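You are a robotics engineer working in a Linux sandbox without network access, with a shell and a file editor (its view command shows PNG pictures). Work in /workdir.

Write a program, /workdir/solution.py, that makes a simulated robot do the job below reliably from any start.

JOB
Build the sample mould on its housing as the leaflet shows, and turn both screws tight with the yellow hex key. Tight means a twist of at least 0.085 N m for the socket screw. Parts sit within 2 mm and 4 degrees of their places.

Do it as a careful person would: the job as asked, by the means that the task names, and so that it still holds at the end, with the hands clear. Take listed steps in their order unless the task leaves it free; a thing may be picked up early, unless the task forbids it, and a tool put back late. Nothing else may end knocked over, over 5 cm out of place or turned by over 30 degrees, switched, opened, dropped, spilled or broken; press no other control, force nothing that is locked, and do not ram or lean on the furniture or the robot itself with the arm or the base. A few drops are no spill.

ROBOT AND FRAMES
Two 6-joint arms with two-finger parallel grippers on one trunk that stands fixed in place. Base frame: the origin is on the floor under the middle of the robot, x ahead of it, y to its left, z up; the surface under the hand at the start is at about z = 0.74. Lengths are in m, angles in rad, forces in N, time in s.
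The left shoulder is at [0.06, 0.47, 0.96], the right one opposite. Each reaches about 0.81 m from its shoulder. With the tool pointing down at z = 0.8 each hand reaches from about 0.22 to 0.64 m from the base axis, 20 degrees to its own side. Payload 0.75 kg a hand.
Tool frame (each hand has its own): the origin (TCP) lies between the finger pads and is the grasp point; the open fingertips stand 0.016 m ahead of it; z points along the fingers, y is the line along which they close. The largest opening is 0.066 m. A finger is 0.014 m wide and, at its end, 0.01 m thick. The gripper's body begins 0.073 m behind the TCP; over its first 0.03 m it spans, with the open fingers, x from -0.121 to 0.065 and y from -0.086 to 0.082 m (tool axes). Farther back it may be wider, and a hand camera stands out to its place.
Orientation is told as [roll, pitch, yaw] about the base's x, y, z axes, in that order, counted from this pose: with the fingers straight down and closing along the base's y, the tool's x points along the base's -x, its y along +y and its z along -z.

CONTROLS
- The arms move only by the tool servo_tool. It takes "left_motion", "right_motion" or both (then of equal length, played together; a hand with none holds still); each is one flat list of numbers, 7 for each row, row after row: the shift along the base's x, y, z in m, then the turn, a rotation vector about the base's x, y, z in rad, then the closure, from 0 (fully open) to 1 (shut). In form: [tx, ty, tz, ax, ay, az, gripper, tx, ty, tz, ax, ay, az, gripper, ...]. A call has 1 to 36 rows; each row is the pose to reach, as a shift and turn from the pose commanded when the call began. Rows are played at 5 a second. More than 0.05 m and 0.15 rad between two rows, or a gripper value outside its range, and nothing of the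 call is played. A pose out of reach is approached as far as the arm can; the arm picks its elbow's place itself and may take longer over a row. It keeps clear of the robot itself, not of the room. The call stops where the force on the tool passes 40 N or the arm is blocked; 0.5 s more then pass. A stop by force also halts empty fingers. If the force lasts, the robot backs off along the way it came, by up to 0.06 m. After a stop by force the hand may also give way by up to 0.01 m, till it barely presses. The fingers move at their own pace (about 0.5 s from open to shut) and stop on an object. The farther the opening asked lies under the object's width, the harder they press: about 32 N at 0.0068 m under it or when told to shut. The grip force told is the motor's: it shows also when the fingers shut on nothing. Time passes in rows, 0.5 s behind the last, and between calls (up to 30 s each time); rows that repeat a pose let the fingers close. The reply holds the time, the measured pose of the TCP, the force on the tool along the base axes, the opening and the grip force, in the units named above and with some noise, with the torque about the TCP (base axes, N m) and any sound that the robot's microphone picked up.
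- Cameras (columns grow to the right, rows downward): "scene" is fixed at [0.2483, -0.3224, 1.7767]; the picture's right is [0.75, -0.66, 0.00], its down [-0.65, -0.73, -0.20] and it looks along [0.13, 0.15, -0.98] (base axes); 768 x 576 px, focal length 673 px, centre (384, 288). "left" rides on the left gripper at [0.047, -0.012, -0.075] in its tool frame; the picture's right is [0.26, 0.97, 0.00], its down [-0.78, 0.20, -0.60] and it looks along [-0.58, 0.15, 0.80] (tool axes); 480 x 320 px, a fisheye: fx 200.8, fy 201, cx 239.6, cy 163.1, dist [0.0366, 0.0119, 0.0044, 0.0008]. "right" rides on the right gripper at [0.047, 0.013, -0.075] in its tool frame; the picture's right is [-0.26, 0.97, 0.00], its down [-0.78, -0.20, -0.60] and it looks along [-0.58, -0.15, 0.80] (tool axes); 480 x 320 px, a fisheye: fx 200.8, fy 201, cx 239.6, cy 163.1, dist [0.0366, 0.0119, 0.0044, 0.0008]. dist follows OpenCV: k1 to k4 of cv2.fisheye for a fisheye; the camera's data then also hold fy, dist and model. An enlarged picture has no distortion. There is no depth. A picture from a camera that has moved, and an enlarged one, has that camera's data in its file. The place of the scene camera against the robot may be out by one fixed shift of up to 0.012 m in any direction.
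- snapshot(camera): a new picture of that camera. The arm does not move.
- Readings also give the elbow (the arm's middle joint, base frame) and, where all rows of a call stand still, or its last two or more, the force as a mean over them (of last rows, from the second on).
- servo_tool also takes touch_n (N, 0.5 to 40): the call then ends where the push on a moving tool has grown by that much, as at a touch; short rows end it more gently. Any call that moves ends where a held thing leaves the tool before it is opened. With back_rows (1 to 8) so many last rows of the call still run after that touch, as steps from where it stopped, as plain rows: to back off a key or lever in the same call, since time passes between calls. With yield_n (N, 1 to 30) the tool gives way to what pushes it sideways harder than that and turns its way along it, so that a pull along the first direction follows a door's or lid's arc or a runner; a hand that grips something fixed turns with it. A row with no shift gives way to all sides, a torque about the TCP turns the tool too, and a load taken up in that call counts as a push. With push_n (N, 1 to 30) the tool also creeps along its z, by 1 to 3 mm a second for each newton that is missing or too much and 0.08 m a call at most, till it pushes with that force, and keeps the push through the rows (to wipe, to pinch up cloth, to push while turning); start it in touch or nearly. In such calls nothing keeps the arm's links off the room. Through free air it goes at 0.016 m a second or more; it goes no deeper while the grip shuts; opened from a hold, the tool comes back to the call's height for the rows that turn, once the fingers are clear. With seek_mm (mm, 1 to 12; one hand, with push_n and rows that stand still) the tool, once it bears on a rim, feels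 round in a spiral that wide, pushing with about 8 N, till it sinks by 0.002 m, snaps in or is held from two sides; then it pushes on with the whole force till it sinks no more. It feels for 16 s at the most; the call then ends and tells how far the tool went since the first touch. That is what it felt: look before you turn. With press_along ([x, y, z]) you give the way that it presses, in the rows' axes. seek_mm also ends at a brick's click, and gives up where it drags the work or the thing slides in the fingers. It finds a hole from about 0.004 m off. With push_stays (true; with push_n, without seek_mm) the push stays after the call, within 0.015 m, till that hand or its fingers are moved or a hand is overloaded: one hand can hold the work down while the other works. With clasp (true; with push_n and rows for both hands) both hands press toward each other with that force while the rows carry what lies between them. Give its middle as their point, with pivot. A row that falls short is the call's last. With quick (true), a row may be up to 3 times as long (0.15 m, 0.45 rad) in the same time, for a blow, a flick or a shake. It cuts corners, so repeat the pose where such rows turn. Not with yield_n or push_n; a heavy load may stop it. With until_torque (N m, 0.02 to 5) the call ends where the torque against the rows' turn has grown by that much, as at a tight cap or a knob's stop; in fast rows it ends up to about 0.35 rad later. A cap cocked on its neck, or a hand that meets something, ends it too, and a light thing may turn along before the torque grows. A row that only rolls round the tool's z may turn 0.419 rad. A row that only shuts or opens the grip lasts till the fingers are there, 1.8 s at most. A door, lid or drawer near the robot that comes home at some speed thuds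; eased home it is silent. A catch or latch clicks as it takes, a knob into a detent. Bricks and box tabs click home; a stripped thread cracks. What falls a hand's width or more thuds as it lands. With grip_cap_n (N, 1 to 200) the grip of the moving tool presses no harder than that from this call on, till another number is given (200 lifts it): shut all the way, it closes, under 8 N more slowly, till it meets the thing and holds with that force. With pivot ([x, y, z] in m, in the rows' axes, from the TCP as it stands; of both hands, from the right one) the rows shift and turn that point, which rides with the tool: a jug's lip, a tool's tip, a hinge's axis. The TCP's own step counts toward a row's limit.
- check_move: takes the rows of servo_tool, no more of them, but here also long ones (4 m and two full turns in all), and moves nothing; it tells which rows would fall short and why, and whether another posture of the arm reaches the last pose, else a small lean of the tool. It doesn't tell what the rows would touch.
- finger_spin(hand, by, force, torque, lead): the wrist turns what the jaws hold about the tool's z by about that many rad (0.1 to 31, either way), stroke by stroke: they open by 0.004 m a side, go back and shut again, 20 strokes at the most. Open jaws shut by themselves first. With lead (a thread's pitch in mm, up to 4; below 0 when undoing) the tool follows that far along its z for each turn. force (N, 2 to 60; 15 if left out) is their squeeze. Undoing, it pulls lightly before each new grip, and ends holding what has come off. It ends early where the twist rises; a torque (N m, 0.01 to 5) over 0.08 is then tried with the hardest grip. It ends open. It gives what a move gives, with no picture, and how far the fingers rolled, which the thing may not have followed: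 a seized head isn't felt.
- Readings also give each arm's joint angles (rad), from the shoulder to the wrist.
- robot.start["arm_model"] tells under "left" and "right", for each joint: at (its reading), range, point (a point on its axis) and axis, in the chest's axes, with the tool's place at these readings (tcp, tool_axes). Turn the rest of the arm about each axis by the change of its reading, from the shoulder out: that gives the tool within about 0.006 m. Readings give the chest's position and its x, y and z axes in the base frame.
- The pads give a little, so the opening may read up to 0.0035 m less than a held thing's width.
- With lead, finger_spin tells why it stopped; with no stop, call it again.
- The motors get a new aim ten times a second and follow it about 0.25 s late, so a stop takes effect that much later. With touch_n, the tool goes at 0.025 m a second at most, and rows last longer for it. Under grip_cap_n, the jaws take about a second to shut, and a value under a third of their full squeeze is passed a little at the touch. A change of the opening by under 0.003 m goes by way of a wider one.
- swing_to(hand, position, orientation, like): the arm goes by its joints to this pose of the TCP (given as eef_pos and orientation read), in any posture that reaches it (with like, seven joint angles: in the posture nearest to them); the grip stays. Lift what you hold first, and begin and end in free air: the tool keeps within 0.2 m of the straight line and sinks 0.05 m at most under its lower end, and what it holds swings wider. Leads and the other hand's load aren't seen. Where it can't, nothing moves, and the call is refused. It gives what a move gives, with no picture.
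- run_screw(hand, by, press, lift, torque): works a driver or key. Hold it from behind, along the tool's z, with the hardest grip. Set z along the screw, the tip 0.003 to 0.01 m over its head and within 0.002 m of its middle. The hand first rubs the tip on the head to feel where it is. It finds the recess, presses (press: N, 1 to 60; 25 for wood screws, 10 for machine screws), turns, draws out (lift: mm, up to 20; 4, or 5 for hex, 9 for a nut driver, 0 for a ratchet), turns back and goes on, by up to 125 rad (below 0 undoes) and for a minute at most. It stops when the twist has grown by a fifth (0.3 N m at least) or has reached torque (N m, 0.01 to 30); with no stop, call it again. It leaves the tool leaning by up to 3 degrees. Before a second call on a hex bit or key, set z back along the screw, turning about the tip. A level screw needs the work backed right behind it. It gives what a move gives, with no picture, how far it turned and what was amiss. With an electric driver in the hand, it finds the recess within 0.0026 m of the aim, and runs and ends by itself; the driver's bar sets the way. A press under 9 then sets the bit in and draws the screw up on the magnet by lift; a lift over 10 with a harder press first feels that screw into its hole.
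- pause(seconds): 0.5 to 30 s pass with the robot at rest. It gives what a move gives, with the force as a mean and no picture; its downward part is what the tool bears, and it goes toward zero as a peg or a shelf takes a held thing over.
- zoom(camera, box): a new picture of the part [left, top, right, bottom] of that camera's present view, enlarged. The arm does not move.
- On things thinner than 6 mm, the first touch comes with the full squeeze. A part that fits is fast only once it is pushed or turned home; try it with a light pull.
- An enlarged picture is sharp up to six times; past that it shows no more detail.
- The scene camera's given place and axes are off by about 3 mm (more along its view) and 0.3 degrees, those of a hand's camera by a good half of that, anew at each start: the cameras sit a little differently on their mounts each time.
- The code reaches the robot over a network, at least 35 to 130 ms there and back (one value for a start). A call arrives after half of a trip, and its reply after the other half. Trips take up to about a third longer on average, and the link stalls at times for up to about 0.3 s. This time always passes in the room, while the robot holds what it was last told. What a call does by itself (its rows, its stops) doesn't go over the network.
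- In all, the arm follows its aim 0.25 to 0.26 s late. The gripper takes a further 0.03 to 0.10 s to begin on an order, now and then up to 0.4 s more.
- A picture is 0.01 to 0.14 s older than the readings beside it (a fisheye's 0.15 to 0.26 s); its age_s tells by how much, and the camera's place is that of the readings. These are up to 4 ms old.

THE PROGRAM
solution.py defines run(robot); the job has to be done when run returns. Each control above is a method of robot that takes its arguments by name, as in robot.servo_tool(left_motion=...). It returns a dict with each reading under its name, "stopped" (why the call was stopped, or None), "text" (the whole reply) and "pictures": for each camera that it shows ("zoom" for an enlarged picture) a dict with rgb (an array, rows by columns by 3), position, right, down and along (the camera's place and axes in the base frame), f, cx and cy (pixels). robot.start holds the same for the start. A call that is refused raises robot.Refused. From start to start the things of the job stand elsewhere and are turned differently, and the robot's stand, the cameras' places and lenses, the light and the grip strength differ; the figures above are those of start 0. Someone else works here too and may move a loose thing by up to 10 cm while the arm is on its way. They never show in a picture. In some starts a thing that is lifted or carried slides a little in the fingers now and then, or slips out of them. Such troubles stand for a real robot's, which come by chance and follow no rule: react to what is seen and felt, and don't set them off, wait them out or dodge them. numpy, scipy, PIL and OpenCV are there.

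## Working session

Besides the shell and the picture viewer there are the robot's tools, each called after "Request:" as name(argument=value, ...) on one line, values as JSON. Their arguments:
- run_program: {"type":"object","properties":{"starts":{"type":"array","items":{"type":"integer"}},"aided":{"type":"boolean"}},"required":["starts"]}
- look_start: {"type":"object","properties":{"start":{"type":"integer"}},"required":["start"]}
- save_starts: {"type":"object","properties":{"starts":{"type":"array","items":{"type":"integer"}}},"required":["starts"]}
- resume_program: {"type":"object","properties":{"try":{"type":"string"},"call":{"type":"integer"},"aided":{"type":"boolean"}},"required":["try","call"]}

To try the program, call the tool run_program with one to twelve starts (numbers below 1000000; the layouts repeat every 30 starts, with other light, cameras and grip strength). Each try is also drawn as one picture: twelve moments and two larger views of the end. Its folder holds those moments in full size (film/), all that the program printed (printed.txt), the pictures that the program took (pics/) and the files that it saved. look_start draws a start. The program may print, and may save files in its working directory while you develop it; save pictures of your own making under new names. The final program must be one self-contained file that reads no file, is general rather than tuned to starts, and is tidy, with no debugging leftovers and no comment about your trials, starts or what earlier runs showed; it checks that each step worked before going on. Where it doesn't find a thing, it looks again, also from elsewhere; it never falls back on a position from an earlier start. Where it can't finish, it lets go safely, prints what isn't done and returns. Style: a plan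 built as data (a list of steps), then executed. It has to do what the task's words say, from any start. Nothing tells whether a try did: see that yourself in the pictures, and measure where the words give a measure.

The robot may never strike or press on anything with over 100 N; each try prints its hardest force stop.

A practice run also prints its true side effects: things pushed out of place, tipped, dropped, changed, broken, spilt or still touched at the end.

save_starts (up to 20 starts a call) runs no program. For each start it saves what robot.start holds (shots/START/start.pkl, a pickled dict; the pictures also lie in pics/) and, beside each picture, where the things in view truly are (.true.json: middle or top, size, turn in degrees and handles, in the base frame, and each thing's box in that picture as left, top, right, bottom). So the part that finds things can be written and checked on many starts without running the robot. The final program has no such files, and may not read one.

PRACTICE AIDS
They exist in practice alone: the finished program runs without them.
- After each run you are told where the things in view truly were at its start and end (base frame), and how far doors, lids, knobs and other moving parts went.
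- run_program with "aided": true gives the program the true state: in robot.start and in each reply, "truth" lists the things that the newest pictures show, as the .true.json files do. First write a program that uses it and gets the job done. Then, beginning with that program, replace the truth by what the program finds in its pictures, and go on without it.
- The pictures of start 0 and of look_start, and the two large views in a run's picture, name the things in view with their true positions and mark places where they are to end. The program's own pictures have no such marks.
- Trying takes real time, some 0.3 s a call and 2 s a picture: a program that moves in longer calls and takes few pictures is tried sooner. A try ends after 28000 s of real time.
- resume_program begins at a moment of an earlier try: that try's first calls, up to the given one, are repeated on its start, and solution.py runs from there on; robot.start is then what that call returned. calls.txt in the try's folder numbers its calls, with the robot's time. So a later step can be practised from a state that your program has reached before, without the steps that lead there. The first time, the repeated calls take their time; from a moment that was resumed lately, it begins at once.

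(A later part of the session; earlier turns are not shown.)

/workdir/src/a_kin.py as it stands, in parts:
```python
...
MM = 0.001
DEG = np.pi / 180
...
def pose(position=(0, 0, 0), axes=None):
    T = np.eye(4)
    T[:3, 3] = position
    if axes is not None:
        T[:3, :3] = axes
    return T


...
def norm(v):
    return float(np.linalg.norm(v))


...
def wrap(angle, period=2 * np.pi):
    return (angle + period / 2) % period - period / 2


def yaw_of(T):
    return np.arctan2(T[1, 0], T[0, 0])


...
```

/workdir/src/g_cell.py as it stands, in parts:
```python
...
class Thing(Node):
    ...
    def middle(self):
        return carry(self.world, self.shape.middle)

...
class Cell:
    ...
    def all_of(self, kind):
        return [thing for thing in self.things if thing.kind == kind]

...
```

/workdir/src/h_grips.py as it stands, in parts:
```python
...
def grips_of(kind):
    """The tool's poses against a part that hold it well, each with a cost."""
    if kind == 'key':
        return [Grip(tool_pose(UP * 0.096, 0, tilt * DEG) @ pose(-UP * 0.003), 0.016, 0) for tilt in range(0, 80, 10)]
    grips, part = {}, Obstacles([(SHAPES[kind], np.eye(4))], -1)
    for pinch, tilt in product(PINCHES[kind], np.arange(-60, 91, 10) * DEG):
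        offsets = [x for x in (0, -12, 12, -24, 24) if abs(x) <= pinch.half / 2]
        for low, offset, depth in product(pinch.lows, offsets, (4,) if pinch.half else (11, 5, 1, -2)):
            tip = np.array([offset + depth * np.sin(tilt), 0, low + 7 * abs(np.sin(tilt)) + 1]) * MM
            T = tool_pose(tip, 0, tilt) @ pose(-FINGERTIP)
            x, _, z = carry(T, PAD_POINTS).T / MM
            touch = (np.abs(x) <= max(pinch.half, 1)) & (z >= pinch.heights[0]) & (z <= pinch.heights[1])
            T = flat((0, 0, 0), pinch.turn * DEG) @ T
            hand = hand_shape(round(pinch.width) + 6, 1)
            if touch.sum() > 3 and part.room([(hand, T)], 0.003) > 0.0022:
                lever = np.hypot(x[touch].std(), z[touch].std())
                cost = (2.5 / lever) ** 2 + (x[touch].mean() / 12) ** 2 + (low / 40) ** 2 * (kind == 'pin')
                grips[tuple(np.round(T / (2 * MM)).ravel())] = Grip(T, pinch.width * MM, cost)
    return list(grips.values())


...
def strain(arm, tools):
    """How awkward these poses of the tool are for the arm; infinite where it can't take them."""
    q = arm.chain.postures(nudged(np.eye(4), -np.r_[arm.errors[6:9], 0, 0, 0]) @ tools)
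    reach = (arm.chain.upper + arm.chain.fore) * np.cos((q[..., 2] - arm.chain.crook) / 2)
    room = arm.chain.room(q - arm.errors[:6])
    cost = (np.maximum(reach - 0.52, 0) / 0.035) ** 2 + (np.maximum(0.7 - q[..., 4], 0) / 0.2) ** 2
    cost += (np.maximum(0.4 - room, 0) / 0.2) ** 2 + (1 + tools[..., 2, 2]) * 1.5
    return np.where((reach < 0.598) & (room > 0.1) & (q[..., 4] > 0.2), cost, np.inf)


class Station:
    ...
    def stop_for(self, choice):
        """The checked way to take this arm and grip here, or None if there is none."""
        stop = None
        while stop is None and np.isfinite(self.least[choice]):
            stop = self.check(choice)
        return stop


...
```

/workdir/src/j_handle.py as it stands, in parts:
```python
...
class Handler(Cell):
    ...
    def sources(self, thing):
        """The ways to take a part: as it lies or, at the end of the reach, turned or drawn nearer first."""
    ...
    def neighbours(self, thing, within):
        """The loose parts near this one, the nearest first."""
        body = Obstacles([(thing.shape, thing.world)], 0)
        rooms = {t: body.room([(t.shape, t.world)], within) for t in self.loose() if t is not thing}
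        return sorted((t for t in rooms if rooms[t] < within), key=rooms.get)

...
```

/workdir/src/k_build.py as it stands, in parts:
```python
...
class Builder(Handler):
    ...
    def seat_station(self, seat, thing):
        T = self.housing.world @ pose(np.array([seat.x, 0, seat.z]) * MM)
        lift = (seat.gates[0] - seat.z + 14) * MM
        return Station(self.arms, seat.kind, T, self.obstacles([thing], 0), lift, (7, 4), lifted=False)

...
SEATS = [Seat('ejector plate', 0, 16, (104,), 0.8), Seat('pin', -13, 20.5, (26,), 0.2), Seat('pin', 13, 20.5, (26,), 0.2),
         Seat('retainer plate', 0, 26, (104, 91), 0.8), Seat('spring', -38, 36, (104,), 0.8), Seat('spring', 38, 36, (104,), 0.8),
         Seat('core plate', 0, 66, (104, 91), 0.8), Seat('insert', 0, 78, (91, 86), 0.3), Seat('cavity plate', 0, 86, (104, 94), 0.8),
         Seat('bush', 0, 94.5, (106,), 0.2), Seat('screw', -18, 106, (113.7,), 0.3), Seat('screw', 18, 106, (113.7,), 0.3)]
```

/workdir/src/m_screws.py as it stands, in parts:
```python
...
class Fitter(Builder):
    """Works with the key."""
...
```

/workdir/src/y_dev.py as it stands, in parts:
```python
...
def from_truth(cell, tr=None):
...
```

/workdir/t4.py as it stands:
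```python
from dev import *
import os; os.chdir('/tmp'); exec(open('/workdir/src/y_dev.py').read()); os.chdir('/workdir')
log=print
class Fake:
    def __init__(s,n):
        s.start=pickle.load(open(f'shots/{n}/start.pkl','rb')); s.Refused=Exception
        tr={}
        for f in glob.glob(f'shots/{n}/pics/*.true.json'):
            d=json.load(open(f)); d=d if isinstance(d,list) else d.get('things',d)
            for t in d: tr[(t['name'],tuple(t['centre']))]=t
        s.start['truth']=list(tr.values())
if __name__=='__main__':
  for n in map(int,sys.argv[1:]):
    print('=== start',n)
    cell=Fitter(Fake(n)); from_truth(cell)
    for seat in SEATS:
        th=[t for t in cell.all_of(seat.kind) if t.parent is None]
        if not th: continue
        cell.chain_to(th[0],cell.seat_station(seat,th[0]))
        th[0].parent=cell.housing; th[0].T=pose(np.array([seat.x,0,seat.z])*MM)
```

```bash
        cell.belief.loosen(self.screw, spread_of((0.15, 0.15, 0.3), (0.3, 0.3, 0)))
        points = carry(cell.housing.world, (self.head + box_corners((-30, 30), (-25, 25), (-25, 35))) * MM)
        cell.watch(self.arm, [t for t in cell.things if t is self.key or cell.housing in t.lineage()], points, [self.key])
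        if norm(gap(self.held_at, self.key.T)[3:]) > 0.2 or norm(
                carry(self.key.T, UP * 0.096) - carry(self.held_at, UP * 0.096)) > 0.008:
            raise Trouble('the key has slid in the fingers')

    def sink(self):
        """Set the tip on the middle of the head; did it get there?"""
        for count in range(16):
            height, astray = self.tip[2], norm(self.tip[:2]) - 0.3 - 0.04 * count
            if height < 0.8 and astray < 0.5 or height < -1:
                break
            if height > 6:
                self.arm.step_to(self.postures(3, self.angle)[0], free=False)
            else:
                step = min(2.5 + 0.2 * count, height + 1 - 1.5 * astray)
                self.arm.creep(self.aim(height - step), self.key.T[:3, 3])
        return norm(self.tip[:2]) < 2 and self.tip[2] < 2.5

    def turn(self, angle, stride, twist):
        """Press and turn towards this heading; did the twist stop it?"""
        before, self.arm.press = self.angle, PRESS
        try:
            self.sweep(angle, max(self.tip[2] - 1, -4), stride, until_torque=twist)
            return False
        except Stopped:
            return True
        finally:
            self.arm.press = 0.0
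            self.screw.T = shifted(self.screw.T, -UP * PITCH * np.clip(self.turns_left, 0, (before - self.angle) / (2 * np.pi)))

    def lift(self):
        for height in (7, 8, 10, 12):
            self.arm.rest()
            self.arm.follow(self.postures([(self.tip[2] + height) / 2, height, height], self.angle))
            if self.tip[2] > 4:
                return
        raise Trouble('the key does not come out of the screw')

    def approach(self):
        cell, arm = self.cell, self.arm
        cell.travel(arm, self.aim(15))
        marks = carry(cell.housing.world, (self.head + box_corners((-6, 6), (-6, 6), (1,))) * MM)
        cell.post_helper(arm, marks, [self.aim(0, angle) for angle in np.linspace(self.first, self.last, 8)])
        self.measure()
        arm.glide(self.aim(6), 0.006)

    def run(self):
        """Tight is a screw whose head is seen to be down, and that twice stops the key that sits in it."""
        self.approach()
        self.measure()
        for _ in range(int(12 * 2 * np.pi / (self.first - self.last)) + 8):
            held = self.sink() and self.turn(self.last, 0.11, TWIST) and self.tip[2] < -1.5
            self.state('turned', held)
            if held:
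                self.arm.rest()
                self.state('rested')
                held = self.turn(self.angle - 0.35, 0.03, TWIST)
                self.state('again', held)
            self.lift()
            self.sweep(self.first, 7, 0.13)
            self.measure()
            self.state('measured')
            if held and self.turns_left < 0.6:
                return
        raise Trouble('the screw does not get tight')


class Fitter(Builder):
    """Works with the key."""

    def screws(self):
        return sorted((screw for screw in self.all_of('screw') if screw.parent is self.housing), key=lambda s: s.T[0, 3])

    def take_key(self):
        """Take the key from its stand with the grip that gives the longest strokes."""
        key, stand = self.all_of('key')[0], self.all_of('key stand')[0]
        source = Station(self.arms, 'key', key.world, self.obstacles([key], 0), 0.056, (16, 8))
        options = []
        for choice in range(len(source.least)):
            arm, grip = self.arms[choice // len(source.grips)], source.grips[choice % len(source.grips)]
            stop = source.stop_for(choice)
            if stop:
                span = min(np.ptp(widest_sweep(self, arm, grip.T, screw)) for screw in self.screws())
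                options.append((span - 0.03 * source.least[choice], span, choice, Hop(arm, grip.width, stop, stop)))
        if not options or max(options)[1] < 55 * DEG:
            raise Trouble('no grip on the key reaches the screws')
        self.key_hop = max(options)[-1]
        self.key_home = flat(UP * KEY_SEAT.z * MM, yaw_of(inv(stand.world) @ key.world))
        self.pick(key, self.key_hop)

    def tighten(self, number):
        if self.all_of('key')[0].parent not in self.arms:
            self.take_key()
        Driving(self, self.key_hop.arm, self.screws()[number]).run()

    def return_key(self):
        arm, key = self.key_hop.arm, self.all_of('key')[0]
        Insertion(self, arm, KEY_SEAT, self.key_home).run()
        self.release(arm, self.key_hop, self.all_of('key stand')[0], self.key_home, spread_of((1, 1, 0.3), (1.5, 1.5, 2)))
        self.inspect(arm, key)
'''
s=s.replace("PRESS = 5.0","PRESS = 5.0\nTWIST = 0.3")
open(p,'w').write(s)
p='src/y_dev.py'; s=open(p).read()
s=s.replace("cell.add('key', flat(o + [.09, -.585, .004], -90 * DEG), spread_of((1, 1, .1), (1, 1, 2)))","cell.add('key', flat([0, 0, .004], 0), spread_of((1, 1, .1), (1, 1, 2))).parent = cell.all_of('key stand')[0]")
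s=s.replace("""f"{h.arm.side} G""","""f"{h.arm.side}{' SKEW' if h.take.station.askew else ''}{' SLIDE' + str(np.round(h.take.station.slide[:2], 2)) if h.take.station.slide.any() else ''} G""")
s+='''
def tr(cell,name='socket screw'):
    return [(t['centre'],t['yaw'],t['foot_top_z']) for t in cell.robot.truth or [] if t['name']==name]
def state(s,*a):
    L=inv(s.cell.housing.world)@s.key.world
    log(*a,'tip',np.round(s.tip,2),'yaw',round(s.angle/DEG,1),'lean',np.round(L[:2,2]/DEG,1),'lag',np.round((s.arm.q-s.arm.command)*1e3,1),'w',s.arm.wrench,'width',s.arm.width,'left',round(s.turns_left*360))
    if a[0]=='measured' and s.cell.robot.truth: log('   truth',tr(s.cell))
Driving.state=state
'''
open(p,'w').write(s)
EOF
sed -i 's/cell=Builder/cell=Fitter/; s/cell.chain_to(th\[0\],\[cell.seat_station(seat,th\[0\])\])/cell.chain_to(th[0],cell.seat_station(seat,th[0]))/' t4.py
cat > t7.py <<'EOF'
from t4 import *
_log=log
for n in map(int,sys.argv[1:]):
    cell=Fitter(Fake(n)); from_truth(cell); out=[]
    globals()['log']=lambda *a: None
    for seat in SEATS:
        th=[t for t in cell.all_of(seat.kind) if t.parent is None]
        if not th: continue
        t0=time.process_time()
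        if seat.kind in ('pin','screw','spring'): c=1
        else:
            c=cell.chain_to(th[0],cell.seat_station(seat,th[0]))
            out.append(seat.kind[:4]+':'+('NONE' if not c else ''.join(h.arm.side[0] for h in c)+('K' if c[0].take.station.askew else '')+('S' if c[0].take.station.slide.any() else ''))+f'({time.process_time()-t0:.0f})')
        th[0].parent=cell.housing; th[0].T=pose(np.array([seat.x,0,seat.z])*MM)
    cell.pick=lambda k,h: out.append(f'key tilt {np.arccos(-h.take.tool[2,2])/DEG:.0f} '+str([round(np.ptp(widest_sweep(cell,h.arm,inv(h.take.T)@h.take.tool,s))/DEG) for s in cell.screws()]))
    try: cell.take_key()
    except Exception as e: out.append(repr(e))
    print(n,' '.join(out),flush=True)
EOF
export OMP_NUM_THREADS=1; (python3 t7.py 0 1 2 3 4 5 6 7 8 9 > /tmp/a.txt 2>&1 &  python3 t7.py 10 11 12 13 14 15 16 17 18 19 > /tmp/b.txt 2>&1; wait); cat /tmp/a.txt /tmp/b.txt
```

```text
chain ejector plate cpu=1.0 right G[-8.0, 0.0, 19.0] [0.42, -0.1] dir[0.17, 0.02, -0.98] op64 -> [0.55, -0.15] dir[-0.0, 0.17, -0.98] op57
chain retainer plate cpu=1.6 left SKEW G[-19.0, -0.0, 20.0] [0.59, 0.05] dir[0.19, -0.74, -0.64] op66 -> [0.32, 0.1] dir[-0.0, -0.77, -0.64] op64 ; right G[-4.0, 0.0, 20.0] [0.32, 0.1] dir[0.0, 0.5, -0.87] op64 -> [0.55, -0.15] dir[0.0, 0.5, -0.87] op57
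chain core plate cpu=0.0 right G[7.0, 0.0, 20.0] [0.46, 0.03] dir[0.1, 0.49, -0.87] op64 -> [0.55, -0.15] dir[-0.0, 0.5, -0.87] op57
chain insert cpu=0.4 right G[-4.0, -0.0, 28.0] [0.38, -0.19] dir[0.01, -0.5, -0.87] op46 -> [0.55, -0.15] dir[0.0, 0.5, -0.87] op39
chain cavity plate cpu=0.1 right G[9.0, 0.0, 26.0] [0.55, -0.38] dir[0.01, 0.64, -0.77] op64 -> [0.55, -0.15] dir[-0.0, 0.64, -0.77] op57
chain bush cpu=0.3 right G[0.0, -4.0, 31.0] [0.36, -0.55] dir[0.22, 0.45, -0.87] op66 -> [0.55, -0.15] dir[0.5, 0.0, -0.87] op61
0 ejec:r(1) reta:lrK(2) core:r(0) inse:r(0) cavi:r(0) bush:r(0) key tilt 40 [140, 155]
chain ejector plate cpu=0.9 left G[-4.0, -0.0, 20.0] [0.35, 0.32] dir[-0.34, -0.37, -0.87] op64 -> [0.32, -0.15] dir[0.25, -0.43, -0.87] op64 ; right G[-7.0, 0.0, 20.0] [0.32, -0.15] dir[-0.38, 0.66, -0.64] op64 -> [0.5, -0.1] dir[0.0, 0.77, -0.64] op57
chain retainer plate cpu=1.6 left G[-4.0, 0.0, 20.0] [0.43, 0.16] dir[0.39, 0.31, -0.87] op64 -> [0.32, -0.15] dir[0.25, -0.43, -0.87] op64 ; right G[-4.0, 0.0, 20.0] [0.32, -0.15] dir[-0.25, 0.43, -0.87] op64 -> [0.5, -0.1] dir[0.0, 0.5, -0.87] op57
chain core plate cpu=0.0 left G[-31.0, 0.0, 28.0] [0.6, 0.18] dir[0.37, -0.67, -0.64] op64 -> [0.5, -0.1] dir[0.0, -0.77, -0.64] op57
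chain insert cpu=0.3 right G[-4.0, 0.0, 28.0] [0.38, -0.12] dir[0.33, -0.38, -0.87] op46 -> [0.5, -0.1] dir[0.0, 0.5, -0.87] op39
chain cavity plate cpu=0.0 right G[-4.0, 0.0, 22.0] [0.42, -0.34] dir[0.28, -0.41, -0.87] op64 -> [0.5, -0.1] dir[0.0, 0.5, -0.87] op57
chain bush cpu=0.2 left G[-9.0, -0.0, 29.0] [0.47, 0.06] dir[0.76, -0.42, -0.5] op40 -> [0.5, -0.1] dir[0.0, -0.87, -0.5] op33
1 ejec:lr(1) reta:lr(2) core:l(0) inse:r(0) cavi:r(0) bush:l(0) key tilt 40 [145, 165]
chain ejector plate cpu=0.3 left G[-8.0, 0.0, 19.0] [0.38, 0.26] dir[-0.16, 0.07, -0.98] op64 -> [0.45, 0.1] dir[-0.0, -0.17, -0.98] op57
chain retainer plate cpu=0.4 left G[0.0, 0.0, 19.0] [0.39, 0.4] dir[-0.11, -0.13, -0.98] op64 -> [0.45, 0.1] dir[0.0, -0.17, -0.98] op57
chain core plate cpu=0.0 left G[7.0, -0.0, 26.0] [0.56, 0.15] dir[-0.13, -0.48, -0.87] op64 -> [0.45, 0.1] dir[-0.0, -0.5, -0.87] op57
chain insert cpu=0.1 right G[-7.0, -0.0, 27.0] [0.56, -0.24] dir[0.73, -0.22, -0.64] op46 -> [0.45, 0.1] dir[0.0, 0.77, -0.64] op39
chain cavity plate cpu=0.0 right G[-7.0, -0.0, 28.0] [0.46, -0.12] dir[-0.17, 0.75, -0.64] op64 -> [0.45, 0.1] dir[0.0, 0.77, -0.64] op57
chain bush cpu=0.2 left G[-2.0, 0.0, 31.0] [0.26, 0.02] dir[-0.32, -0.13, -0.94] op40 -> [0.45, 0.1] dir[0.0, -0.34, -0.94] op33
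2 ejec:l(0) reta:l(0) core:l(0) inse:r(0) cavi:r(0) bush:l(0) key tilt 50 [60, 80]
chain ejector plate cpu=1.2 left G[4.0, 0.0, 19.0] [0.39, 0.13] dir[-0.13, 0.11, -0.98] op64 -> [0.4, -0.0] dir[-0.0, -0.17, -0.98] op64 ; right G[-7.0, 0.0, 20.0] [0.4, -0.0] dir[0.0, 0.77, -0.64] op64 -> [0.5, -0.2] dir[0.0, 0.77, -0.64] op57
chain retainer plate cpu=1.1 left G[-4.0, 0.0, 20.0] [0.6, 0.19] dir[0.31, -0.39, -0.87] op64 -> [0.4, -0.0] dir[-0.0, -0.5, -0.87] op64 ; right G[-4.0, 0.0, 20.0] [0.4, -0.0] dir[0.0, 0.5, -0.87] op64 -> [0.5, -0.2] dir[0.0, 0.5, -0.87] op57
chain core plate cpu=0.0 none
chain insert cpu=0.3 right G[2.0, 0.0, 25.0] [0.33, -0.2] dir[0.0, 0.0, -1.0] op46 -> [0.5, -0.2] dir[0.0, 0.0, -1.0] op39
chain cavity plate cpu=0.1 right G[4.0, 0.0, 27.0] [0.48, -0.45] dir[-0.04, -0.17, -0.98] op64 -> [0.5, -0.2] dir[-0.0, 0.17, -0.98] op57
chain bush cpu=0.3 right G[0.0, 0.0, 30.0] [0.27, -0.49] dir[-0.16, -0.07, -0.98] op40 -> [0.5, -0.2] dir[0.0, 0.17, -0.98] op33
3 ejec:lr(1) reta:lr(1) core:NONE(0) inse:r(0) cavi:r(0) bush:r(0) key tilt 0 [335, 330]
chain ejector plate cpu=0.0 left G[-19.0, -0.0, 20.0] [0.37, 0.3] dir[-0.38, -0.66, -0.64] op64 -> [0.5, -0.05] dir[0.0, -0.77, -0.64] op57
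chain retainer plate cpu=0.1 left G[-7.0, -0.0, 20.0] [0.52, 0.29] dir[0.64, 0.42, -0.64] op64 -> [0.5, -0.05] dir[0.0, -0.77, -0.64] op57
chain core plate cpu=0.0 left G[-7.0, 0.0, 22.0] [0.43, 0.15] dir[0.76, -0.12, -0.64] op64 -> [0.5, -0.05] dir[0.0, -0.77, -0.64] op57
chain insert cpu=0.4 right G[-2.0, 0.0, 28.0] [0.4, -0.05] dir[-0.17, 0.3, -0.94] op46 -> [0.5, -0.05] dir[0.0, 0.34, -0.94] op39
chain cavity plate cpu=0.1 right G[-6.0, 0.0, 28.0] [0.51, -0.3] dir[0.28, -0.58, -0.77] op64 -> [0.5, -0.05] dir[0.0, 0.64, -0.77] op57
chain bush cpu=0.2 right G[0.0, -2.0, 31.0] [0.33, -0.21] dir[0.07, -0.33, -0.94] op66 -> [0.5, -0.05] dir[0.34, -0.0, -0.94] op61
4 ejec:l(0) reta:l(0) core:l(0) inse:r(0) cavi:r(0) bush:r(0) key tilt 50 [130, 145]
chain ejector plate cpu=1.0 left G[4.0, -0.0, 19.0] [0.33, 0.33] dir[-0.16, 0.07, -0.98] op64 -> [0.4, 0.05] dir[-0.0, -0.17, -0.98] op64 ; right G[-16.0, 0.0, 20.0] [0.4, 0.05] dir[0.0, 0.5, -0.87] op64 -> [0.5, -0.1] dir[0.0, 0.5, -0.87] op57
chain retainer plate cpu=1.0 left G[6.0, 0.0, 19.0] [0.32, 0.21] dir[-0.23, -0.25, -0.94] op64 -> [0.4, -0.0] dir[-0.0, -0.34, -0.94] op64 ; right G[-4.0, 0.0, 20.0] [0.4, -0.0] dir[0.0, 0.5, -0.87] op64 -> [0.5, -0.1] dir[0.0, 0.5, -0.87] op57
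chain core plate cpu=1.1 left G[4.0, 0.0, 21.0] [0.53, 0.16] dir[0.17, -0.02, -0.98] op64 -> [0.4, 0.05] dir[-0.0, -0.17, -0.98] op64 ; right G[7.0, 0.0, 20.0] [0.4, 0.05] dir[0.0, 0.5, -0.87] op64 -> [0.5, -0.1] dir[-0.0, 0.5, -0.87] op57
chain insert cpu=0.2 right G[-4.0, -0.0, 28.0] [0.26, -0.11] dir[-0.41, 0.29, -0.87] op46 -> [0.5, -0.1] dir[0.0, 0.5, -0.87] op39
chain cavity plate cpu=0.1 right G[-4.0, 0.0, 22.0] [0.37, -0.16] dir[0.03, -0.5, -0.87] op64 -> [0.5, -0.1] dir[0.0, 0.5, -0.87] op57
chain bush cpu=0.2 right G[10.0, 0.0, 31.0] [0.6, -0.19] dir[0.33, 0.07, -0.94] op40 -> [0.5, -0.1] dir[0.0, 0.34, -0.94] op33
5 ejec:lr(1) reta:lr(1) core:lr(1) inse:r(0) cavi:r(0) bush:r(0) key tilt 40 [145, 165]
chain ejector plate cpu=0.9 left G[-4.0, 0.0, 20.0] [0.57, 0.12] dir[0.48, -0.15, -0.87] op64 -> [0.32, -0.1] dir[-0.0, -0.5, -0.87] op64 ; right G[-7.0, 0.0, 20.0] [0.32, -0.1] dir[0.0, 0.77, -0.64] op64 -> [0.55, -0.1] dir[0.0, 0.77, -0.64] op57
chain retainer plate cpu=1.0 left G[6.0, 0.0, 19.0] [0.46, 0.26] dir[-0.31, 0.14, -0.94] op64 -> [0.32, -0.05] dir[-0.0, -0.34, -0.94] op64 ; right G[-7.0, 0.0, 20.0] [0.32, -0.05] dir[0.0, 0.77, -0.64] op64 -> [0.55, -0.1] dir[0.0, 0.77, -0.64] op57
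chain core plate cpu=1.3 left G[-4.0, 0.0, 28.0] [0.66, 0.3] dir[0.5, -0.03, -0.87] op64 -> [0.45, -0.0] dir[-0.0, -0.5, -0.87] op64 ; right G[9.0, 0.0, 20.0] [0.45, -0.0] dir[0.0, 0.64, -0.77] op64 -> [0.55, -0.1] dir[-0.0, 0.64, -0.77] op57
chain insert cpu=1.4 right G[0.0, 2.0, 19.0] [0.52, -0.32] dir[0.0, 0.0, -1.0] op60 -> [0.27, -0.1] dir[0.0, 0.0, -1.0] op60 ; right G[-7.0, 0.0, 27.0] [0.27, -0.1] dir[-0.38, 0.66, -0.64] op46 -> [0.55, -0.1] dir[0.0, 0.77, -0.64] op39
chain cavity plate cpu=0.1 right G[9.0, 0.0, 26.0] [0.39, -0.58] dir[0.64, 0.08, -0.77] op64 -> [0.55, -0.1] dir[-0.0, 0.64, -0.77] op57
chain bush cpu=0.1 right G[-6.0, -0.0, 31.0] [0.39, -0.14] dir[-0.08, 0.64, -0.77] op40 -> [0.55, -0.1] dir[0.0, 0.64, -0.77] op33
6 ejec:lr(1) reta:lr(1) core:lr(1) inse:rr(1) cavi:r(0) bush:r(0) key tilt 50 [120, 145]
chain ejector plate cpu=1.4 left G[2.0, 0.0, 18.0] [0.38, 0.15] dir[0.0, 0.0, -1.0] op64 -> [0.32, 0.1] dir[0.0, 0.0, -1.0] op64 ; right G[-16.0, 0.0, 20.0] [0.32, 0.1] dir[0.0, 0.5, -0.87] op64 -> [0.5, -0.25] dir[0.0, 0.5, -0.87] op57
chain retainer plate cpu=1.5 left G[9.0, 0.0, 18.0] [0.54, 0.06] dir[0.64, 0.09, -0.77] op64 -> [0.32, 0.05] dir[-0.56, -0.32, -0.77] op64 ; right G[-2.0, -0.0, 20.0] [0.32, 0.05] dir[0.3, 0.17, -0.94] op64 -> [0.5, -0.25] dir[0.0, 0.34, -0.94] op57
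chain core plate cpu=0.0 right G[6.0, -0.0, 21.0] [0.46, -0.06] dir[0.34, -0.03, -0.94] op64 -> [0.5, -0.25] dir[-0.0, 0.34, -0.94] op57
chain insert cpu=0.3 right G[-2.0, 0.0, 28.0] [0.53, -0.42] dir[-0.14, -0.31, -0.94] op46 -> [0.5, -0.25] dir[0.0, 0.34, -0.94] op39
chain cavity plate cpu=0.1 right G[2.0, 0.0, 26.0] [0.52, -0.55] dir[0.0, 0.0, -1.0] op64 -> [0.5, -0.25] dir[0.0, 0.0, -1.0] op57
chain bush cpu=0.2 right G[0.0, -2.0, 31.0] [0.27, -0.63] dir[-0.31, -0.13, -0.94] op66 -> [0.5, -0.25] dir[0.34, -0.0, -0.94] op61
7 ejec:lr(1) reta:lr(1) core:r(0) inse:r(0) cavi:r(0) bush:r(0) key tilt 0 [335, 330]
chain ejector plate cpu=0.5 right G[-16.0, 0.0, 20.0] [0.44, -0.04] dir[0.44, -0.24, -0.87] op64 -> [0.45, -0.2] dir[0.0, 0.5, -0.87] op57
chain retainer plate cpu=0.1 right G[-4.0, 0.0, 20.0] [0.37, 0.1] dir[0.23, 0.45, -0.87] op64 -> [0.45, -0.2] dir[0.0, 0.5, -0.87] op57
chain core plate cpu=1.3 left G[9.0, -0.0, 26.0] [0.54, 0.05] dir[-0.01, -0.64, -0.77] op64 -> [0.4, -0.0] dir[0.64, -0.0, -0.77] op64 ; right G[-4.0, 0.0, 22.0] [0.4, -0.0] dir[0.5, 0.0, -0.87] op64 -> [0.45, -0.2] dir[0.0, 0.5, -0.87] op57
chain insert cpu=0.4 right G[0.0, 0.0, 27.0] [0.56, -0.24] dir[0.08, 0.15, -0.98] op46 -> [0.45, -0.2] dir[0.0, -0.17, -0.98] op39
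chain cavity plate cpu=0.1 right G[4.0, 0.0, 27.0] [0.3, -0.31] dir[-0.17, 0.01, -0.98] op64 -> [0.45, -0.2] dir[-0.0, 0.17, -0.98] op57
chain bush cpu=0.3 right G[0.0, -2.0, 31.0] [0.39, -0.41] dir[-0.06, 0.34, -0.94] op66 -> [0.45, -0.2] dir[0.34, -0.0, -0.94] op61
8 ejec:r(1) reta:r(0) core:lr(1) inse:r(0) cavi:r(0) bush:r(0) key tilt 0 [335, 335]
chain ejector plate cpu=1.2 left G[4.0, 0.0, 19.0] [0.26, 0.15] dir[-0.13, 0.11, -0.98] op64 -> [0.36, -0.0] dir[-0.0, -0.17, -0.98] op64 ; right G[-7.0, 0.0, 20.0] [0.36, -0.0] dir[0.0, 0.77, -0.64] op64 -> [0.45, -0.2] dir[0.0, 0.77, -0.64] op57
chain retainer plate cpu=1.5 left G[4.0, 0.0, 19.0] [0.38, 0.15] dir[-0.17, -0.01, -0.98] op64 -> [0.36, -0.0] dir[-0.0, -0.17, -0.98] op64 ; right G[-2.0, 0.0, 20.0] [0.36, -0.0] dir[0.0, 0.34, -0.94] op64 -> [0.45, -0.2] dir[0.0, 0.34, -0.94] op57
chain core plate cpu=0.0 right G[-16.0, 0.0, 28.0] [0.51, -0.01] dir[0.48, 0.15, -0.87] op64 -> [0.45, -0.2] dir[0.0, 0.5, -0.87] op57
chain insert cpu=0.3 right G[2.0, 0.0, 25.0] [0.55, -0.22] dir[0.0, 0.0, -1.0] op46 -> [0.45, -0.2] dir[0.0, 0.0, -1.0] op39
chain cavity plate cpu=0.1 right G[2.0, 0.0, 26.0] [0.52, -0.41] dir[0.0, 0.0, -1.0] op64 -> [0.45, -0.2] dir[0.0, 0.0, -1.0] op57
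chain bush cpu=0.7 right G[-2.0, 0.0, 31.0] [0.31, -0.28] dir[-0.33, 0.08, -0.94] op40 -> [0.45, -0.2] dir[0.0, 0.34, -0.94] op33
9 ejec:lr(1) reta:lr(2) core:r(0) inse:r(0) cavi:r(0) bush:r(1) key tilt 0 [335, 335]
chain ejector plate cpu=1.5 left G[9.0, 0.0, 18.0] [0.55, -0.02] dir[0.57, -0.3, -0.77] op64 -> [0.45, -0.0] dir[-0.0, -0.64, -0.77] op64 ; right G[-16.0, 0.0, 20.0] [0.45, -0.0] dir[0.0, 0.5, -0.87] op64 -> [0.45, -0.2] dir[0.0, 0.5, -0.87] op57
chain retainer plate cpu=0.2 right G[-4.0, 0.0, 20.0] [0.36, 0.09] dir[0.29, 0.41, -0.87] op64 -> [0.45, -0.2] dir[0.0, 0.5, -0.87] op57
chain core plate cpu=1.3 left SLIDE[-0.07  0.04] G[-31.0, 0.0, 28.0] [0.65, 0.12] dir[0.76, 0.08, -0.64] op64 -> [0.36, 0.05] dir[-0.0, -0.77, -0.64] op64 ; right G[6.0, 0.0, 21.0] [0.36, 0.05] dir[0.0, 0.34, -0.94] op64 -> [0.45, -0.2] dir[-0.0, 0.34, -0.94] op57
chain insert cpu=0.5 right G[-2.0, 0.0, 28.0] [0.48, -0.44] dir[-0.08, -0.33, -0.94] op46 -> [0.45, -0.2] dir[0.0, 0.34, -0.94] op39
chain cavity plate cpu=0.1 right G[0.0, 0.0, 27.0] [0.35, -0.45] dir[-0.07, 0.16, -0.98] op64 -> [0.45, -0.2] dir[0.0, -0.17, -0.98] op57
chain bush cpu=0.7 right G[-2.0, 0.0, 31.0] [0.3, -0.22] dir[-0.34, 0.03, -0.94] op40 -> [0.45, -0.2] dir[0.0, 0.34, -0.94] op33
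10 ejec:lr(2) reta:r(0) core:lrS(1) inse:r(1) cavi:r(0) bush:r(1) key tilt 0 [335, 335]
chain ejector plate cpu=1.0 left G[4.0, 0.0, 19.0] [0.44, 0.28] dir[-0.17, 0.0, -0.98] op64 -> [0.32, -0.0] dir[-0.0, -0.17, -0.98] op64 ; right G[-7.0, 0.0, 20.0] [0.32, -0.0] dir[0.0, 0.77, -0.64] op64 -> [0.55, -0.1] dir[0.0, 0.77, -0.64] op57
chain retainer plate cpu=1.1 none
chain core plate cpu=1.1 left G[9.0, 0.0, 26.0] [0.6, 0.15] dir[0.64, 0.09, -0.77] op64 -> [0.45, -0.0] dir[-0.0, -0.64, -0.77] op64 ; right G[-6.0, 0.0, 22.0] [0.45, -0.0] dir[0.0, 0.64, -0.77] op64 -> [0.55, -0.1] dir[0.0, 0.64, -0.77] op57
chain insert cpu=0.1 right G[-6.0, 0.0, 28.0] [0.35, -0.1] dir[-0.45, 0.45, -0.77] op46 -> [0.55, -0.1] dir[0.0, 0.64, -0.77] op39
chain cavity plate cpu=0.2 right G[9.0, -0.0, 26.0] [0.42, -0.21] dir[0.58, 0.27, -0.77] op64 -> [0.55, -0.1] dir[-0.0, 0.64, -0.77] op57
chain bush cpu=0.2 right G[0.0, -2.0, 31.0] [0.57, -0.4] dir[0.34, -0.07, -0.94] op66 -> [0.55, -0.1] dir[0.34, -0.0, -0.94] op61
11 ejec:lr(1) reta:NONE(1) core:lr(1) inse:r(0) cavi:r(0) bush:r(0) key tilt 50 [120, 145]
chain ejector plate cpu=0.0 right G[-7.0, 0.0, 20.0] [0.32, -0.06] dir[0.01, 0.77, -0.64] op64 -> [0.5, -0.05] dir[0.0, 0.77, -0.64] op57
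chain retainer plate cpu=0.1 left G[-7.0, 0.0, 20.0] [0.46, 0.38] dir[0.75, 0.17, -0.64] op64 -> [0.5, -0.05] dir[0.0, -0.77, -0.64] op57
chain core plate cpu=0.0 left G[-7.0, 0.0, 22.0] [0.55, 0.14] dir[0.54, -0.54, -0.64] op64 -> [0.5, -0.05] dir[0.0, -0.77, -0.64] op57
chain insert cpu=0.2 right G[-4.0, -0.0, 28.0] [0.59, -0.16] dir[0.5, -0.07, -0.87] op46 -> [0.5, -0.05] dir[0.0, 0.5, -0.87] op39
chain cavity plate cpu=0.1 right G[-4.0, 0.0, 22.0] [0.47, -0.29] dir[-0.27, -0.42, -0.87] op64 -> [0.5, -0.05] dir[0.0, 0.5, -0.87] op57
chain bush cpu=0.2 right G[0.0, -6.0, 31.0] [0.38, -0.18] dir[-0.19, 0.61, -0.77] op66 -> [0.5, -0.05] dir[0.64, -0.0, -0.77] op61
12 ejec:r(0) reta:l(0) core:l(0) inse:r(0) cavi:r(0) bush:r(0) key tilt 50 [130, 145]
chain ejector plate cpu=1.0 left G[4.0, 0.0, 19.0] [0.34, 0.23] dir[0.02, 0.17, -0.98] op64 -> [0.4, 0.05] dir[-0.0, -0.17, -0.98] op64 ; right G[-7.0, 0.0, 20.0] [0.4, 0.05] dir[0.0, 0.77, -0.64] op64 -> [0.5, -0.15] dir[0.0, 0.77, -0.64] op57
chain retainer plate cpu=1.1 left G[4.0, 0.0, 19.0] [0.47, 0.24] dir[-0.07, -0.16, -0.98] op64 -> [0.4, 0.05] dir[-0.0, -0.17, -0.98] op64 ; right G[-4.0, 0.0, 20.0] [0.4, 0.05] dir[0.0, 0.5, -0.87] op64 -> [0.5, -0.15] dir[0.0, 0.5, -0.87] op57
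chain core plate cpu=0.0 none
chain insert cpu=0.2 right G[-2.0, -0.0, 28.0] [0.27, -0.14] dir[-0.28, 0.2, -0.94] op46 -> [0.5, -0.15] dir[0.0, 0.34, -0.94] op39
chain cavity plate cpu=0.1 right G[6.0, 0.0, 27.0] [0.36, -0.2] dir[0.13, -0.32, -0.94] op64 -> [0.5, -0.15] dir[-0.0, 0.34, -0.94] op57
chain bush cpu=0.0 right G[0.0, 0.0, 30.0] [0.62, -0.24] dir[0.15, 0.08, -0.98] op66 -> [0.5, -0.15] dir[0.17, 0.0, -0.98] op61
13 ejec:lr(1) reta:lr(1) core:NONE(0) inse:r(0) cavi:r(0) bush:r(0) key tilt 0 [335, 330]
chain ejector plate cpu=0.8 none
chain retainer plate cpu=0.8 none
chain core plate cpu=1.2 left G[-2.0, -0.0, 28.0] [0.6, 0.22] dir[0.22, 0.26, -0.94] op64 -> [0.32, -0.05] dir[0.17, -0.3, -0.94] op64 ; right G[-7.0, 0.0, 22.0] [0.32, -0.05] dir[-0.38, 0.66, -0.64] op64 -> [0.6, -0.1] dir[0.0, 0.77, -0.64] op57
chain insert cpu=0.1 right G[-7.0, -0.0, 27.0] [0.41, -0.24] dir[0.77, 0.01, -0.64] op46 -> [0.6, -0.1] dir[0.0, 0.77, -0.64] op39
chain cavity plate cpu=0.1 right G[-7.0, -0.0, 28.0] [0.59, -0.29] dir[0.69, -0.34, -0.64] op64 -> [0.6, -0.1] dir[0.0, 0.77, -0.64] op57
chain bush cpu=0.0 right G[-0.0, -9.0, 29.0] [0.47, -0.13] dir[0.79, 0.35, -0.5] op66 -> [0.6, -0.1] dir[0.87, 0.0, -0.5] op61
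14 ejec:NONE(1) reta:NONE(1) core:lr(1) inse:r(0) cavi:r(0) bush:r(0) key tilt 50 [90, 105]
chain ejector plate cpu=0.2 right G[-16.0, -0.0, 20.0] [0.33, 0.14] dir[0.37, 0.33, -0.87] op57 -> [0.5, -0.15] dir[0.0, 0.5, -0.87] op57
chain retainer plate cpu=1.1 left G[-14.0, 0.0, 20.0] [0.32, 0.31] dir[-0.27, -0.22, -0.94] op64 -> [0.4, -0.0] dir[-0.0, -0.34, -0.94] op64 ; right G[-4.0, 0.0, 20.0] [0.4, -0.0] dir[0.0, 0.5, -0.87] op64 -> [0.5, -0.15] dir[0.0, 0.5, -0.87] op57
chain core plate cpu=1.2 left G[4.0, 0.0, 21.0] [0.48, 0.12] dir[0.17, 0.01, -0.98] op64 -> [0.4, 0.05] dir[-0.0, -0.17, -0.98] op64 ; right G[7.0, 0.0, 20.0] [0.4, 0.05] dir[0.0, 0.5, -0.87] op64 -> [0.5, -0.15] dir[-0.0, 0.5, -0.87] op57
chain insert cpu=0.1 right G[0.0, 0.0, 27.0] [0.6, -0.27] dir[0.15, 0.09, -0.98] op46 -> [0.5, -0.15] dir[0.0, 0.17, -0.98] op39
chain cavity plate cpu=0.0 right G[4.0, 0.0, 27.0] [0.56, -0.42] dir[0.14, -0.11, -0.98] op64 -> [0.5, -0.15] dir[-0.0, 0.17, -0.98] op57
chain bush cpu=2.1 none
15 ejec:r(0) reta:lr(1) core:lr(1) inse:r(0) cavi:r(0) bush:NONE(2) key tilt 0 [305, 330]
chain ejector plate cpu=3.2 none
chain retainer plate cpu=0.4 right G[0.0, 0.0, 19.0] [0.42, -0.04] dir[0.17, 0.05, -0.98] op64 -> [0.5, -0.2] dir[0.0, 0.17, -0.98] op57
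chain core plate cpu=1.3 left G[-4.0, 0.0, 28.0] [0.54, 0.07] dir[0.45, -0.21, -0.87] op64 -> [0.4, -0.0] dir[-0.0, -0.5, -0.87] op64 ; right G[6.0, 0.0, 21.0] [0.4, -0.0] dir[0.0, 0.34, -0.94] op64 -> [0.5, -0.2] dir[-0.0, 0.34, -0.94] op57
chain insert cpu=0.4 right G[-2.0, 0.0, 28.0] [0.39, -0.16] dir[0.09, -0.33, -0.94] op46 -> [0.5, -0.2] dir[0.0, 0.34, -0.94] op39
chain cavity plate cpu=0.0 right G[0.0, 0.0, 27.0] [0.61, -0.46] dir[0.17, -0.0, -0.98] op64 -> [0.5, -0.2] dir[0.0, 0.17, -0.98] op57
chain bush cpu=0.2 right G[-2.0, -0.0, 31.0] [0.3, -0.33] dir[-0.17, 0.3, -0.94] op40 -> [0.5, -0.2] dir[0.0, 0.34, -0.94] op33
16 ejec:NONE(3) reta:r(0) core:lr(1) inse:r(0) cavi:r(0) bush:r(0) key tilt 0 [335, 330]
chain ejector plate cpu=1.1 left G[2.0, 0.0, 18.0] [0.42, 0.11] dir[0.0, 0.0, -1.0] op64 -> [0.32, 0.1] dir[0.0, 0.0, -1.0] op64 ; right G[-16.0, 0.0, 20.0] [0.32, 0.1] dir[0.0, 0.5, -0.87] op64 -> [0.55, -0.2] dir[0.0, 0.5, -0.87] op57
chain retainer plate cpu=1.2 left G[7.0, 0.0, 18.0] [0.54, 0.12] dir[0.09, -0.49, -0.87] op64 -> [0.32, 0.1] dir[-0.43, -0.25, -0.87] op64 ; right G[-4.0, 0.0, 20.0] [0.32, 0.1] dir[0.43, 0.25, -0.87] op64 -> [0.55, -0.2] dir[0.0, 0.5, -0.87] op57
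chain core plate cpu=0.0 right G[-4.0, -0.0, 22.0] [0.45, -0.11] dir[-0.03, 0.5, -0.87] op64 -> [0.55, -0.2] dir[0.0, 0.5, -0.87] op57
chain insert cpu=0.3 right G[-4.0, 0.0, 28.0] [0.54, -0.5] dir[0.32, -0.38, -0.87] op46 -> [0.55, -0.2] dir[0.0, 0.5, -0.87] op39
chain cavity plate cpu=0.0 right G[7.0, 0.0, 26.0] [0.65, -0.34] dir[0.36, 0.35, -0.87] op64 -> [0.55, -0.2] dir[-0.0, 0.5, -0.87] op57
chain bush cpu=0.2 right G[-2.0, 0.0, 31.0] [0.32, -0.42] dir[-0.23, -0.25, -0.94] op40 -> [0.55, -0.2] dir[0.0, 0.34, -0.94] op33
17 ejec:lr(1) reta:lr(1) core:r(0) inse:r(0) cavi:r(0) bush:r(0) key tilt 30 [160, 175]
chain ejector plate cpu=1.5 left G[6.0, 0.0, 19.0] [0.38, 0.26] dir[-0.21, 0.27, -0.94] op64 -> [0.4, -0.05] dir[-0.0, -0.34, -0.94] op64 ; right G[-8.0, 0.0, 19.0] [0.4, -0.05] dir[0.0, 0.17, -0.98] op64 -> [0.5, -0.15] dir[-0.0, 0.17, -0.98] op57
chain retainer plate cpu=0.1 right G[-18.0, 0.0, 20.0] [0.46, 0.11] dir[0.24, 0.6, -0.77] op64 -> [0.5, -0.15] dir[0.0, 0.64, -0.77] op57
chain core plate cpu=1.2 left G[-4.0, 0.0, 22.0] [0.59, 0.22] dir[0.44, 0.24, -0.87] op64 -> [0.4, -0.0] dir[-0.0, -0.5, -0.87] op64 ; right G[6.0, 0.0, 21.0] [0.4, -0.0] dir[0.0, 0.34, -0.94] op64 -> [0.5, -0.15] dir[-0.0, 0.34, -0.94] op57
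chain insert cpu=1.8 left G[-6.0, 0.0, 21.0] [0.5, 0.0] dir[0.62, -0.16, -0.77] op46 -> [0.4, -0.0] dir[-0.0, -0.64, -0.77] op46 ; right G[-2.0, 0.0, 28.0] [0.4, -0.0] dir[0.0, 0.34, -0.94] op46 -> [0.5, -0.15] dir[0.0, 0.34, -0.94] op39
chain cavity plate cpu=0.1 right G[6.0, 0.0, 27.0] [0.53, -0.36] dir[-0.04, 0.34, -0.94] op64 -> [0.5, -0.15] dir[-0.0, 0.34, -0.94] op57
chain bush cpu=0.2 right G[-4.0, 0.0, 31.0] [0.35, -0.53] dir[0.22, -0.45, -0.87] op40 -> [0.5, -0.15] dir[0.0, 0.5, -0.87] op33
18 ejec:lr(1) reta:r(0) core:lr(1) inse:lr(2) cavi:r(0) bush:r(0) key tilt 0 [300]
chain ejector plate cpu=0.6 right G[-24.0, 0.0, 19.0] [0.45, -0.04] dir[0.14, 0.1, -0.98] op64 -> [0.5, -0.2] dir[0.0, 0.17, -0.98] op57
chain retainer plate cpu=0.1 right G[-4.0, 0.0, 20.0] [0.32, 0.11] dir[0.33, 0.38, -0.87] op64 -> [0.5, -0.2] dir[0.0, 0.5, -0.87] op57
chain core plate cpu=1.3 left G[2.0, 0.0, 26.0] [0.51, 0.1] dir[0.0, 0.0, -1.0] op64 -> [0.32, 0.1] dir[0.0, 0.0, -1.0] op64 ; right G[-4.0, 0.0, 22.0] [0.32, 0.1] dir[0.43, 0.25, -0.87] op64 -> [0.5, -0.2] dir[0.0, 0.5, -0.87] op57
chain insert cpu=0.3 right G[-2.0, 0.0, 28.0] [0.39, -0.36] dir[-0.23, 0.25, -0.94] op46 -> [0.5, -0.2] dir[0.0, 0.34, -0.94] op39
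chain cavity plate cpu=0.1 right G[4.0, -0.0, 27.0] [0.35, -0.26] dir[-0.17, 0.02, -0.98] op64 -> [0.5, -0.2] dir[-0.0, 0.17, -0.98] op57
chain bush cpu=0.2 right G[-2.0, 0.0, 31.0] [0.59, -0.54] dir[0.19, -0.28, -0.94] op40 -> [0.5, -0.2] dir[0.0, 0.34, -0.94] op33
19 ejec:r(1) reta:r(0) core:lr(1) inse:r(0) cavi:r(0) bush:r(0) key tilt 0 [335]
```

```bash
cd /workdir; sed -i 's/^log=print/log=print if "-v" in sys.argv else (lambda *a: None); sys.argv=[a for a in sys.argv if a!="-v"]/' t4.py; cat > t8.py <<'EOF'
from t4 import *
for n,k in ((3,6),(13,6),(11,3),(14,0),(14,3),(16,0)):
    cell=Fitter(Fake(n)); from_truth(cell)
    for seat in SEATS[:k]:
        th=[t for t in cell.all_of(seat.kind) if t.parent is None]
        if th: th[0].parent=cell.housing; th[0].T=pose(np.array([seat.x,0,seat.z])*MM)
    seat=SEATS[k]; th=cell.all_of(seat.kind)[0]
    g=cell.seat_station(seat,th); n0=np.isfinite(g.least).sum(); n1=sum(g.stop_for(c) is not None for c in range(len(g.least)))
    print(n,seat.kind,th.middle,round(yaw_of(th.world)/DEG),'rad',[round(norm((th.middle-a.chain.shoulder)[:2]),3) for a in cell.arms],'goal',n0,n1,'neigh',[(t.kind,np.round(t.middle[:2],2).tolist()) for t in cell.neighbours(th,.05)])
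    for s in cell.sources(th):
        n0=np.isfinite(s.least).sum(); print('   ',round(wrap(yaw_of(s.T)-yaw_of(th.world))/DEG),s.slide,n0,sum(s.stop_for(c) is not None for c in range(len(s.least))))
print(cell.arms[0].chain.upper,cell.arms[0].chain.fore,cell.arms[0].chain.hand,cell.arms[0].chain.limits)
EOF
OMP_NUM_THREADS=1 python3 t8.py
```

```text
3 core plate [0.564 0.032 0.75 ] 70 rad [0.668, 0.711] goal 147 145 neigh []
    0 [0. 0. 0.] 0 0
    0 [-0.0453  0.0394  0.    ] 0 0
    11 [0. 0. 0.] 0 0
    11 [-0.0453  0.0394  0.    ] 0 0
    -11 [0. 0. 0.] 0 0
    -11 [-0.0453  0.0394  0.    ] 0 0
    20 [0. 0. 0.] 0 0
    20 [-0.0453  0.0394  0.    ] 0 0
    -20 [0. 0. 0.] 0 0
    -20 [-0.0453  0.0394  0.    ] 0 0
13 core plate [0.568 0.067 0.75 ] 43 rad [0.649, 0.739] goal 147 145 neigh []
    0 [0. 0. 0.] 0 0
    0 [-0.0313  0.0249  0.    ] 0 0
    11 [0. 0. 0.] 0 0
    11 [-0.0313  0.0249  0.    ] 0 0
    -11 [0. 0. 0.] 0 0
    -11 [-0.0313  0.0249  0.    ] 0 0
    20 [0. 0. 0.] 0 0
    20 [-0.0313  0.0249  0.    ] 0 0
    -20 [0. 0. 0.] 0 0
    -20 [-0.0313  0.0249  0.    ] 0 0
11 retainer plate [0.673 0.263 0.745] -90 rad [0.647, 0.956] goal 48 22 neigh [('core plate', [0.6, 0.15])]
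    0 [0. 0. 0.] 0 0
    11 [0. 0. 0.] 0 0
    -11 [0. 0. 0.] 0 0
    20 [0. 0. 0.] 8 0
    -20 [0. 0. 0.] 0 0
14 ejector plate [0.412 0.234 0.745] -87 rad [0.424, 0.787] goal 0 0 neigh [('spring', [0.35, 0.21])]
    0 [0. 0. 0.] 50 50
    11 [0. 0. 0.] 50 40
    -11 [0. 0. 0.] 50 40
    20 [0. 0. 0.] 50 9
    -20 [0. 0. 0.] 50 9
14 retainer plate [ 0.497 -0.033  0.745] 37 rad [0.666, 0.618] goal 0 0 neigh [('bush', [0.47, -0.13])]
    0 [0. 0. 0.] 26 25
    11 [0. 0. 0.] 14 12
    20 [0. 0. 0.] 40 8
16 ejector plate [ 0.273 -0.018  0.745] -103 rad [0.532, 0.5] goal 55 26 neigh [('pin', [0.33, 0.0]), ('pin', [0.33, -0.03])]
    0 [0. 0. 0.] 89 0
    11 [0. 0. 0.] 100 0
    20 [0. 0. 0.] 100 0
0.305864299976313 0.2999764157396378 0.19981774195501248 [[-3.0543  3.0543]
 [-1.8151  1.2217]
 [ 0.0349  3.1067]
 [-3.0543  3.0543]
 [-1.8326  2.1991]
 [-3.0543  3.0543]]
```

```bash
cd /workdir; python3 - <<'EOF'
p='src/h_grips.py'; s=open(p).read()
s=s.replace("offsets = [x for x in (0, -12, 12, -24, 24) if abs(x) <= pinch.half / 2]","offsets = [x for x in (0, -12, 12, -24, 24, -38, 38) if abs(x) <= max(pinch.half / 2, 2 * pinch.half - 60)]")
s=s.replace("(reach < 0.598) & (room > 0.1) & (q[..., 4] > 0.2)","(reach < 0.598) & (room > 0.03) & (q[..., 4] > 0.2)")
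s=s.replace("    cost += (np.maximum(0.4 - room, 0) / 0.2) ** 2 + (1 + tools[..., 2, 2]) * 1.5","    cost += (np.maximum(0.4 - room, 0) / 0.2) ** 2 + 6 * (room < 0.1) + (1 + tools[..., 2, 2]) * 1.5")
open(p,'w').write(s)
EOF
OMP_NUM_THREADS=1 python3 t8.py | grep -v " 0 0$"; export OMP_NUM_THREADS=1; (python3 t7.py 3 11 13 > /tmp/a.txt 2>&1 &  python3 t7.py 14 16 2 > /tmp/b.txt 2>&1; wait); cat /tmp/a.txt /tmp/b.txt
```

```text
3 core plate [0.564 0.032 0.75 ] 70 rad [0.668, 0.711] goal 202 199 neigh []
    20 [-0.0453  0.0394  0.    ] 24 0
13 core plate [0.568 0.067 0.75 ] 43 rad [0.649, 0.739] goal 202 199 neigh []
11 retainer plate [0.673 0.263 0.745] -90 rad [0.647, 0.956] goal 66 23 neigh [('core plate', [0.6, 0.15])]
    11 [0. 0. 0.] 2 0
    20 [0. 0. 0.] 28 4
14 ejector plate [0.412 0.234 0.745] -87 rad [0.424, 0.787] goal 14 8 neigh [('spring', [0.35, 0.21])]
    0 [0. 0. 0.] 70 70
    11 [0. 0. 0.] 70 40
    -11 [0. 0. 0.] 70 40
    20 [0. 0. 0.] 70 9
    -20 [0. 0. 0.] 70 9
14 retainer plate [ 0.497 -0.033  0.745] 37 rad [0.666, 0.618] goal 22 8 neigh [('bush', [0.47, -0.13])]
    0 [0. 0. 0.] 47 36
    11 [0. 0. 0.] 26 13
    20 [0. 0. 0.] 57 8
16 ejector plate [ 0.273 -0.018  0.745] -103 rad [0.532, 0.5] goal 77 31 neigh [('pin', [0.33, 0.0]), ('pin', [0.33, -0.03])]
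    0 [0. 0. 0.] 125 0
    11 [0. 0. 0.] 140 0
    20 [0. 0. 0.] 140 0
0.305864299976313 0.2999764157396378 0.19981774195501248 [[-3.0543  3.0543]
 [-1.8151  1.2217]
 [ 0.0349  3.1067]
 [-3.0543  3.0543]
 [-1.8326  2.1991]
 [-3.0543  3.0543]]
3 ejec:lr(2) reta:lr(1) core:NONE(2) inse:r(1) cavi:r(0) bush:r(1) key tilt 0 [335, 330]
11 ejec:lr(1) reta:lrK(1) core:lr(1) inse:r(0) cavi:r(0) bush:r(0) key tilt 50 [120, 145]
13 ejec:lr(1) reta:lr(1) core:NONE(0) inse:r(0) cavi:r(0) bush:r(0) key tilt 0 [335, 330]
14 ejec:lr(2) reta:rr(1) core:lr(2) inse:r(0) cavi:r(0) bush:r(0) key tilt 50 [90, 105]
16 ejec:NONE(5) reta:r(0) core:lr(2) inse:r(0) cavi:r(0) bush:r(0) key tilt 0 [335, 330]
2 ejec:l(0) reta:l(1) core:l(0) inse:r(0) cavi:r(0) bush:l(0) key tilt 50 [60, 80]
```

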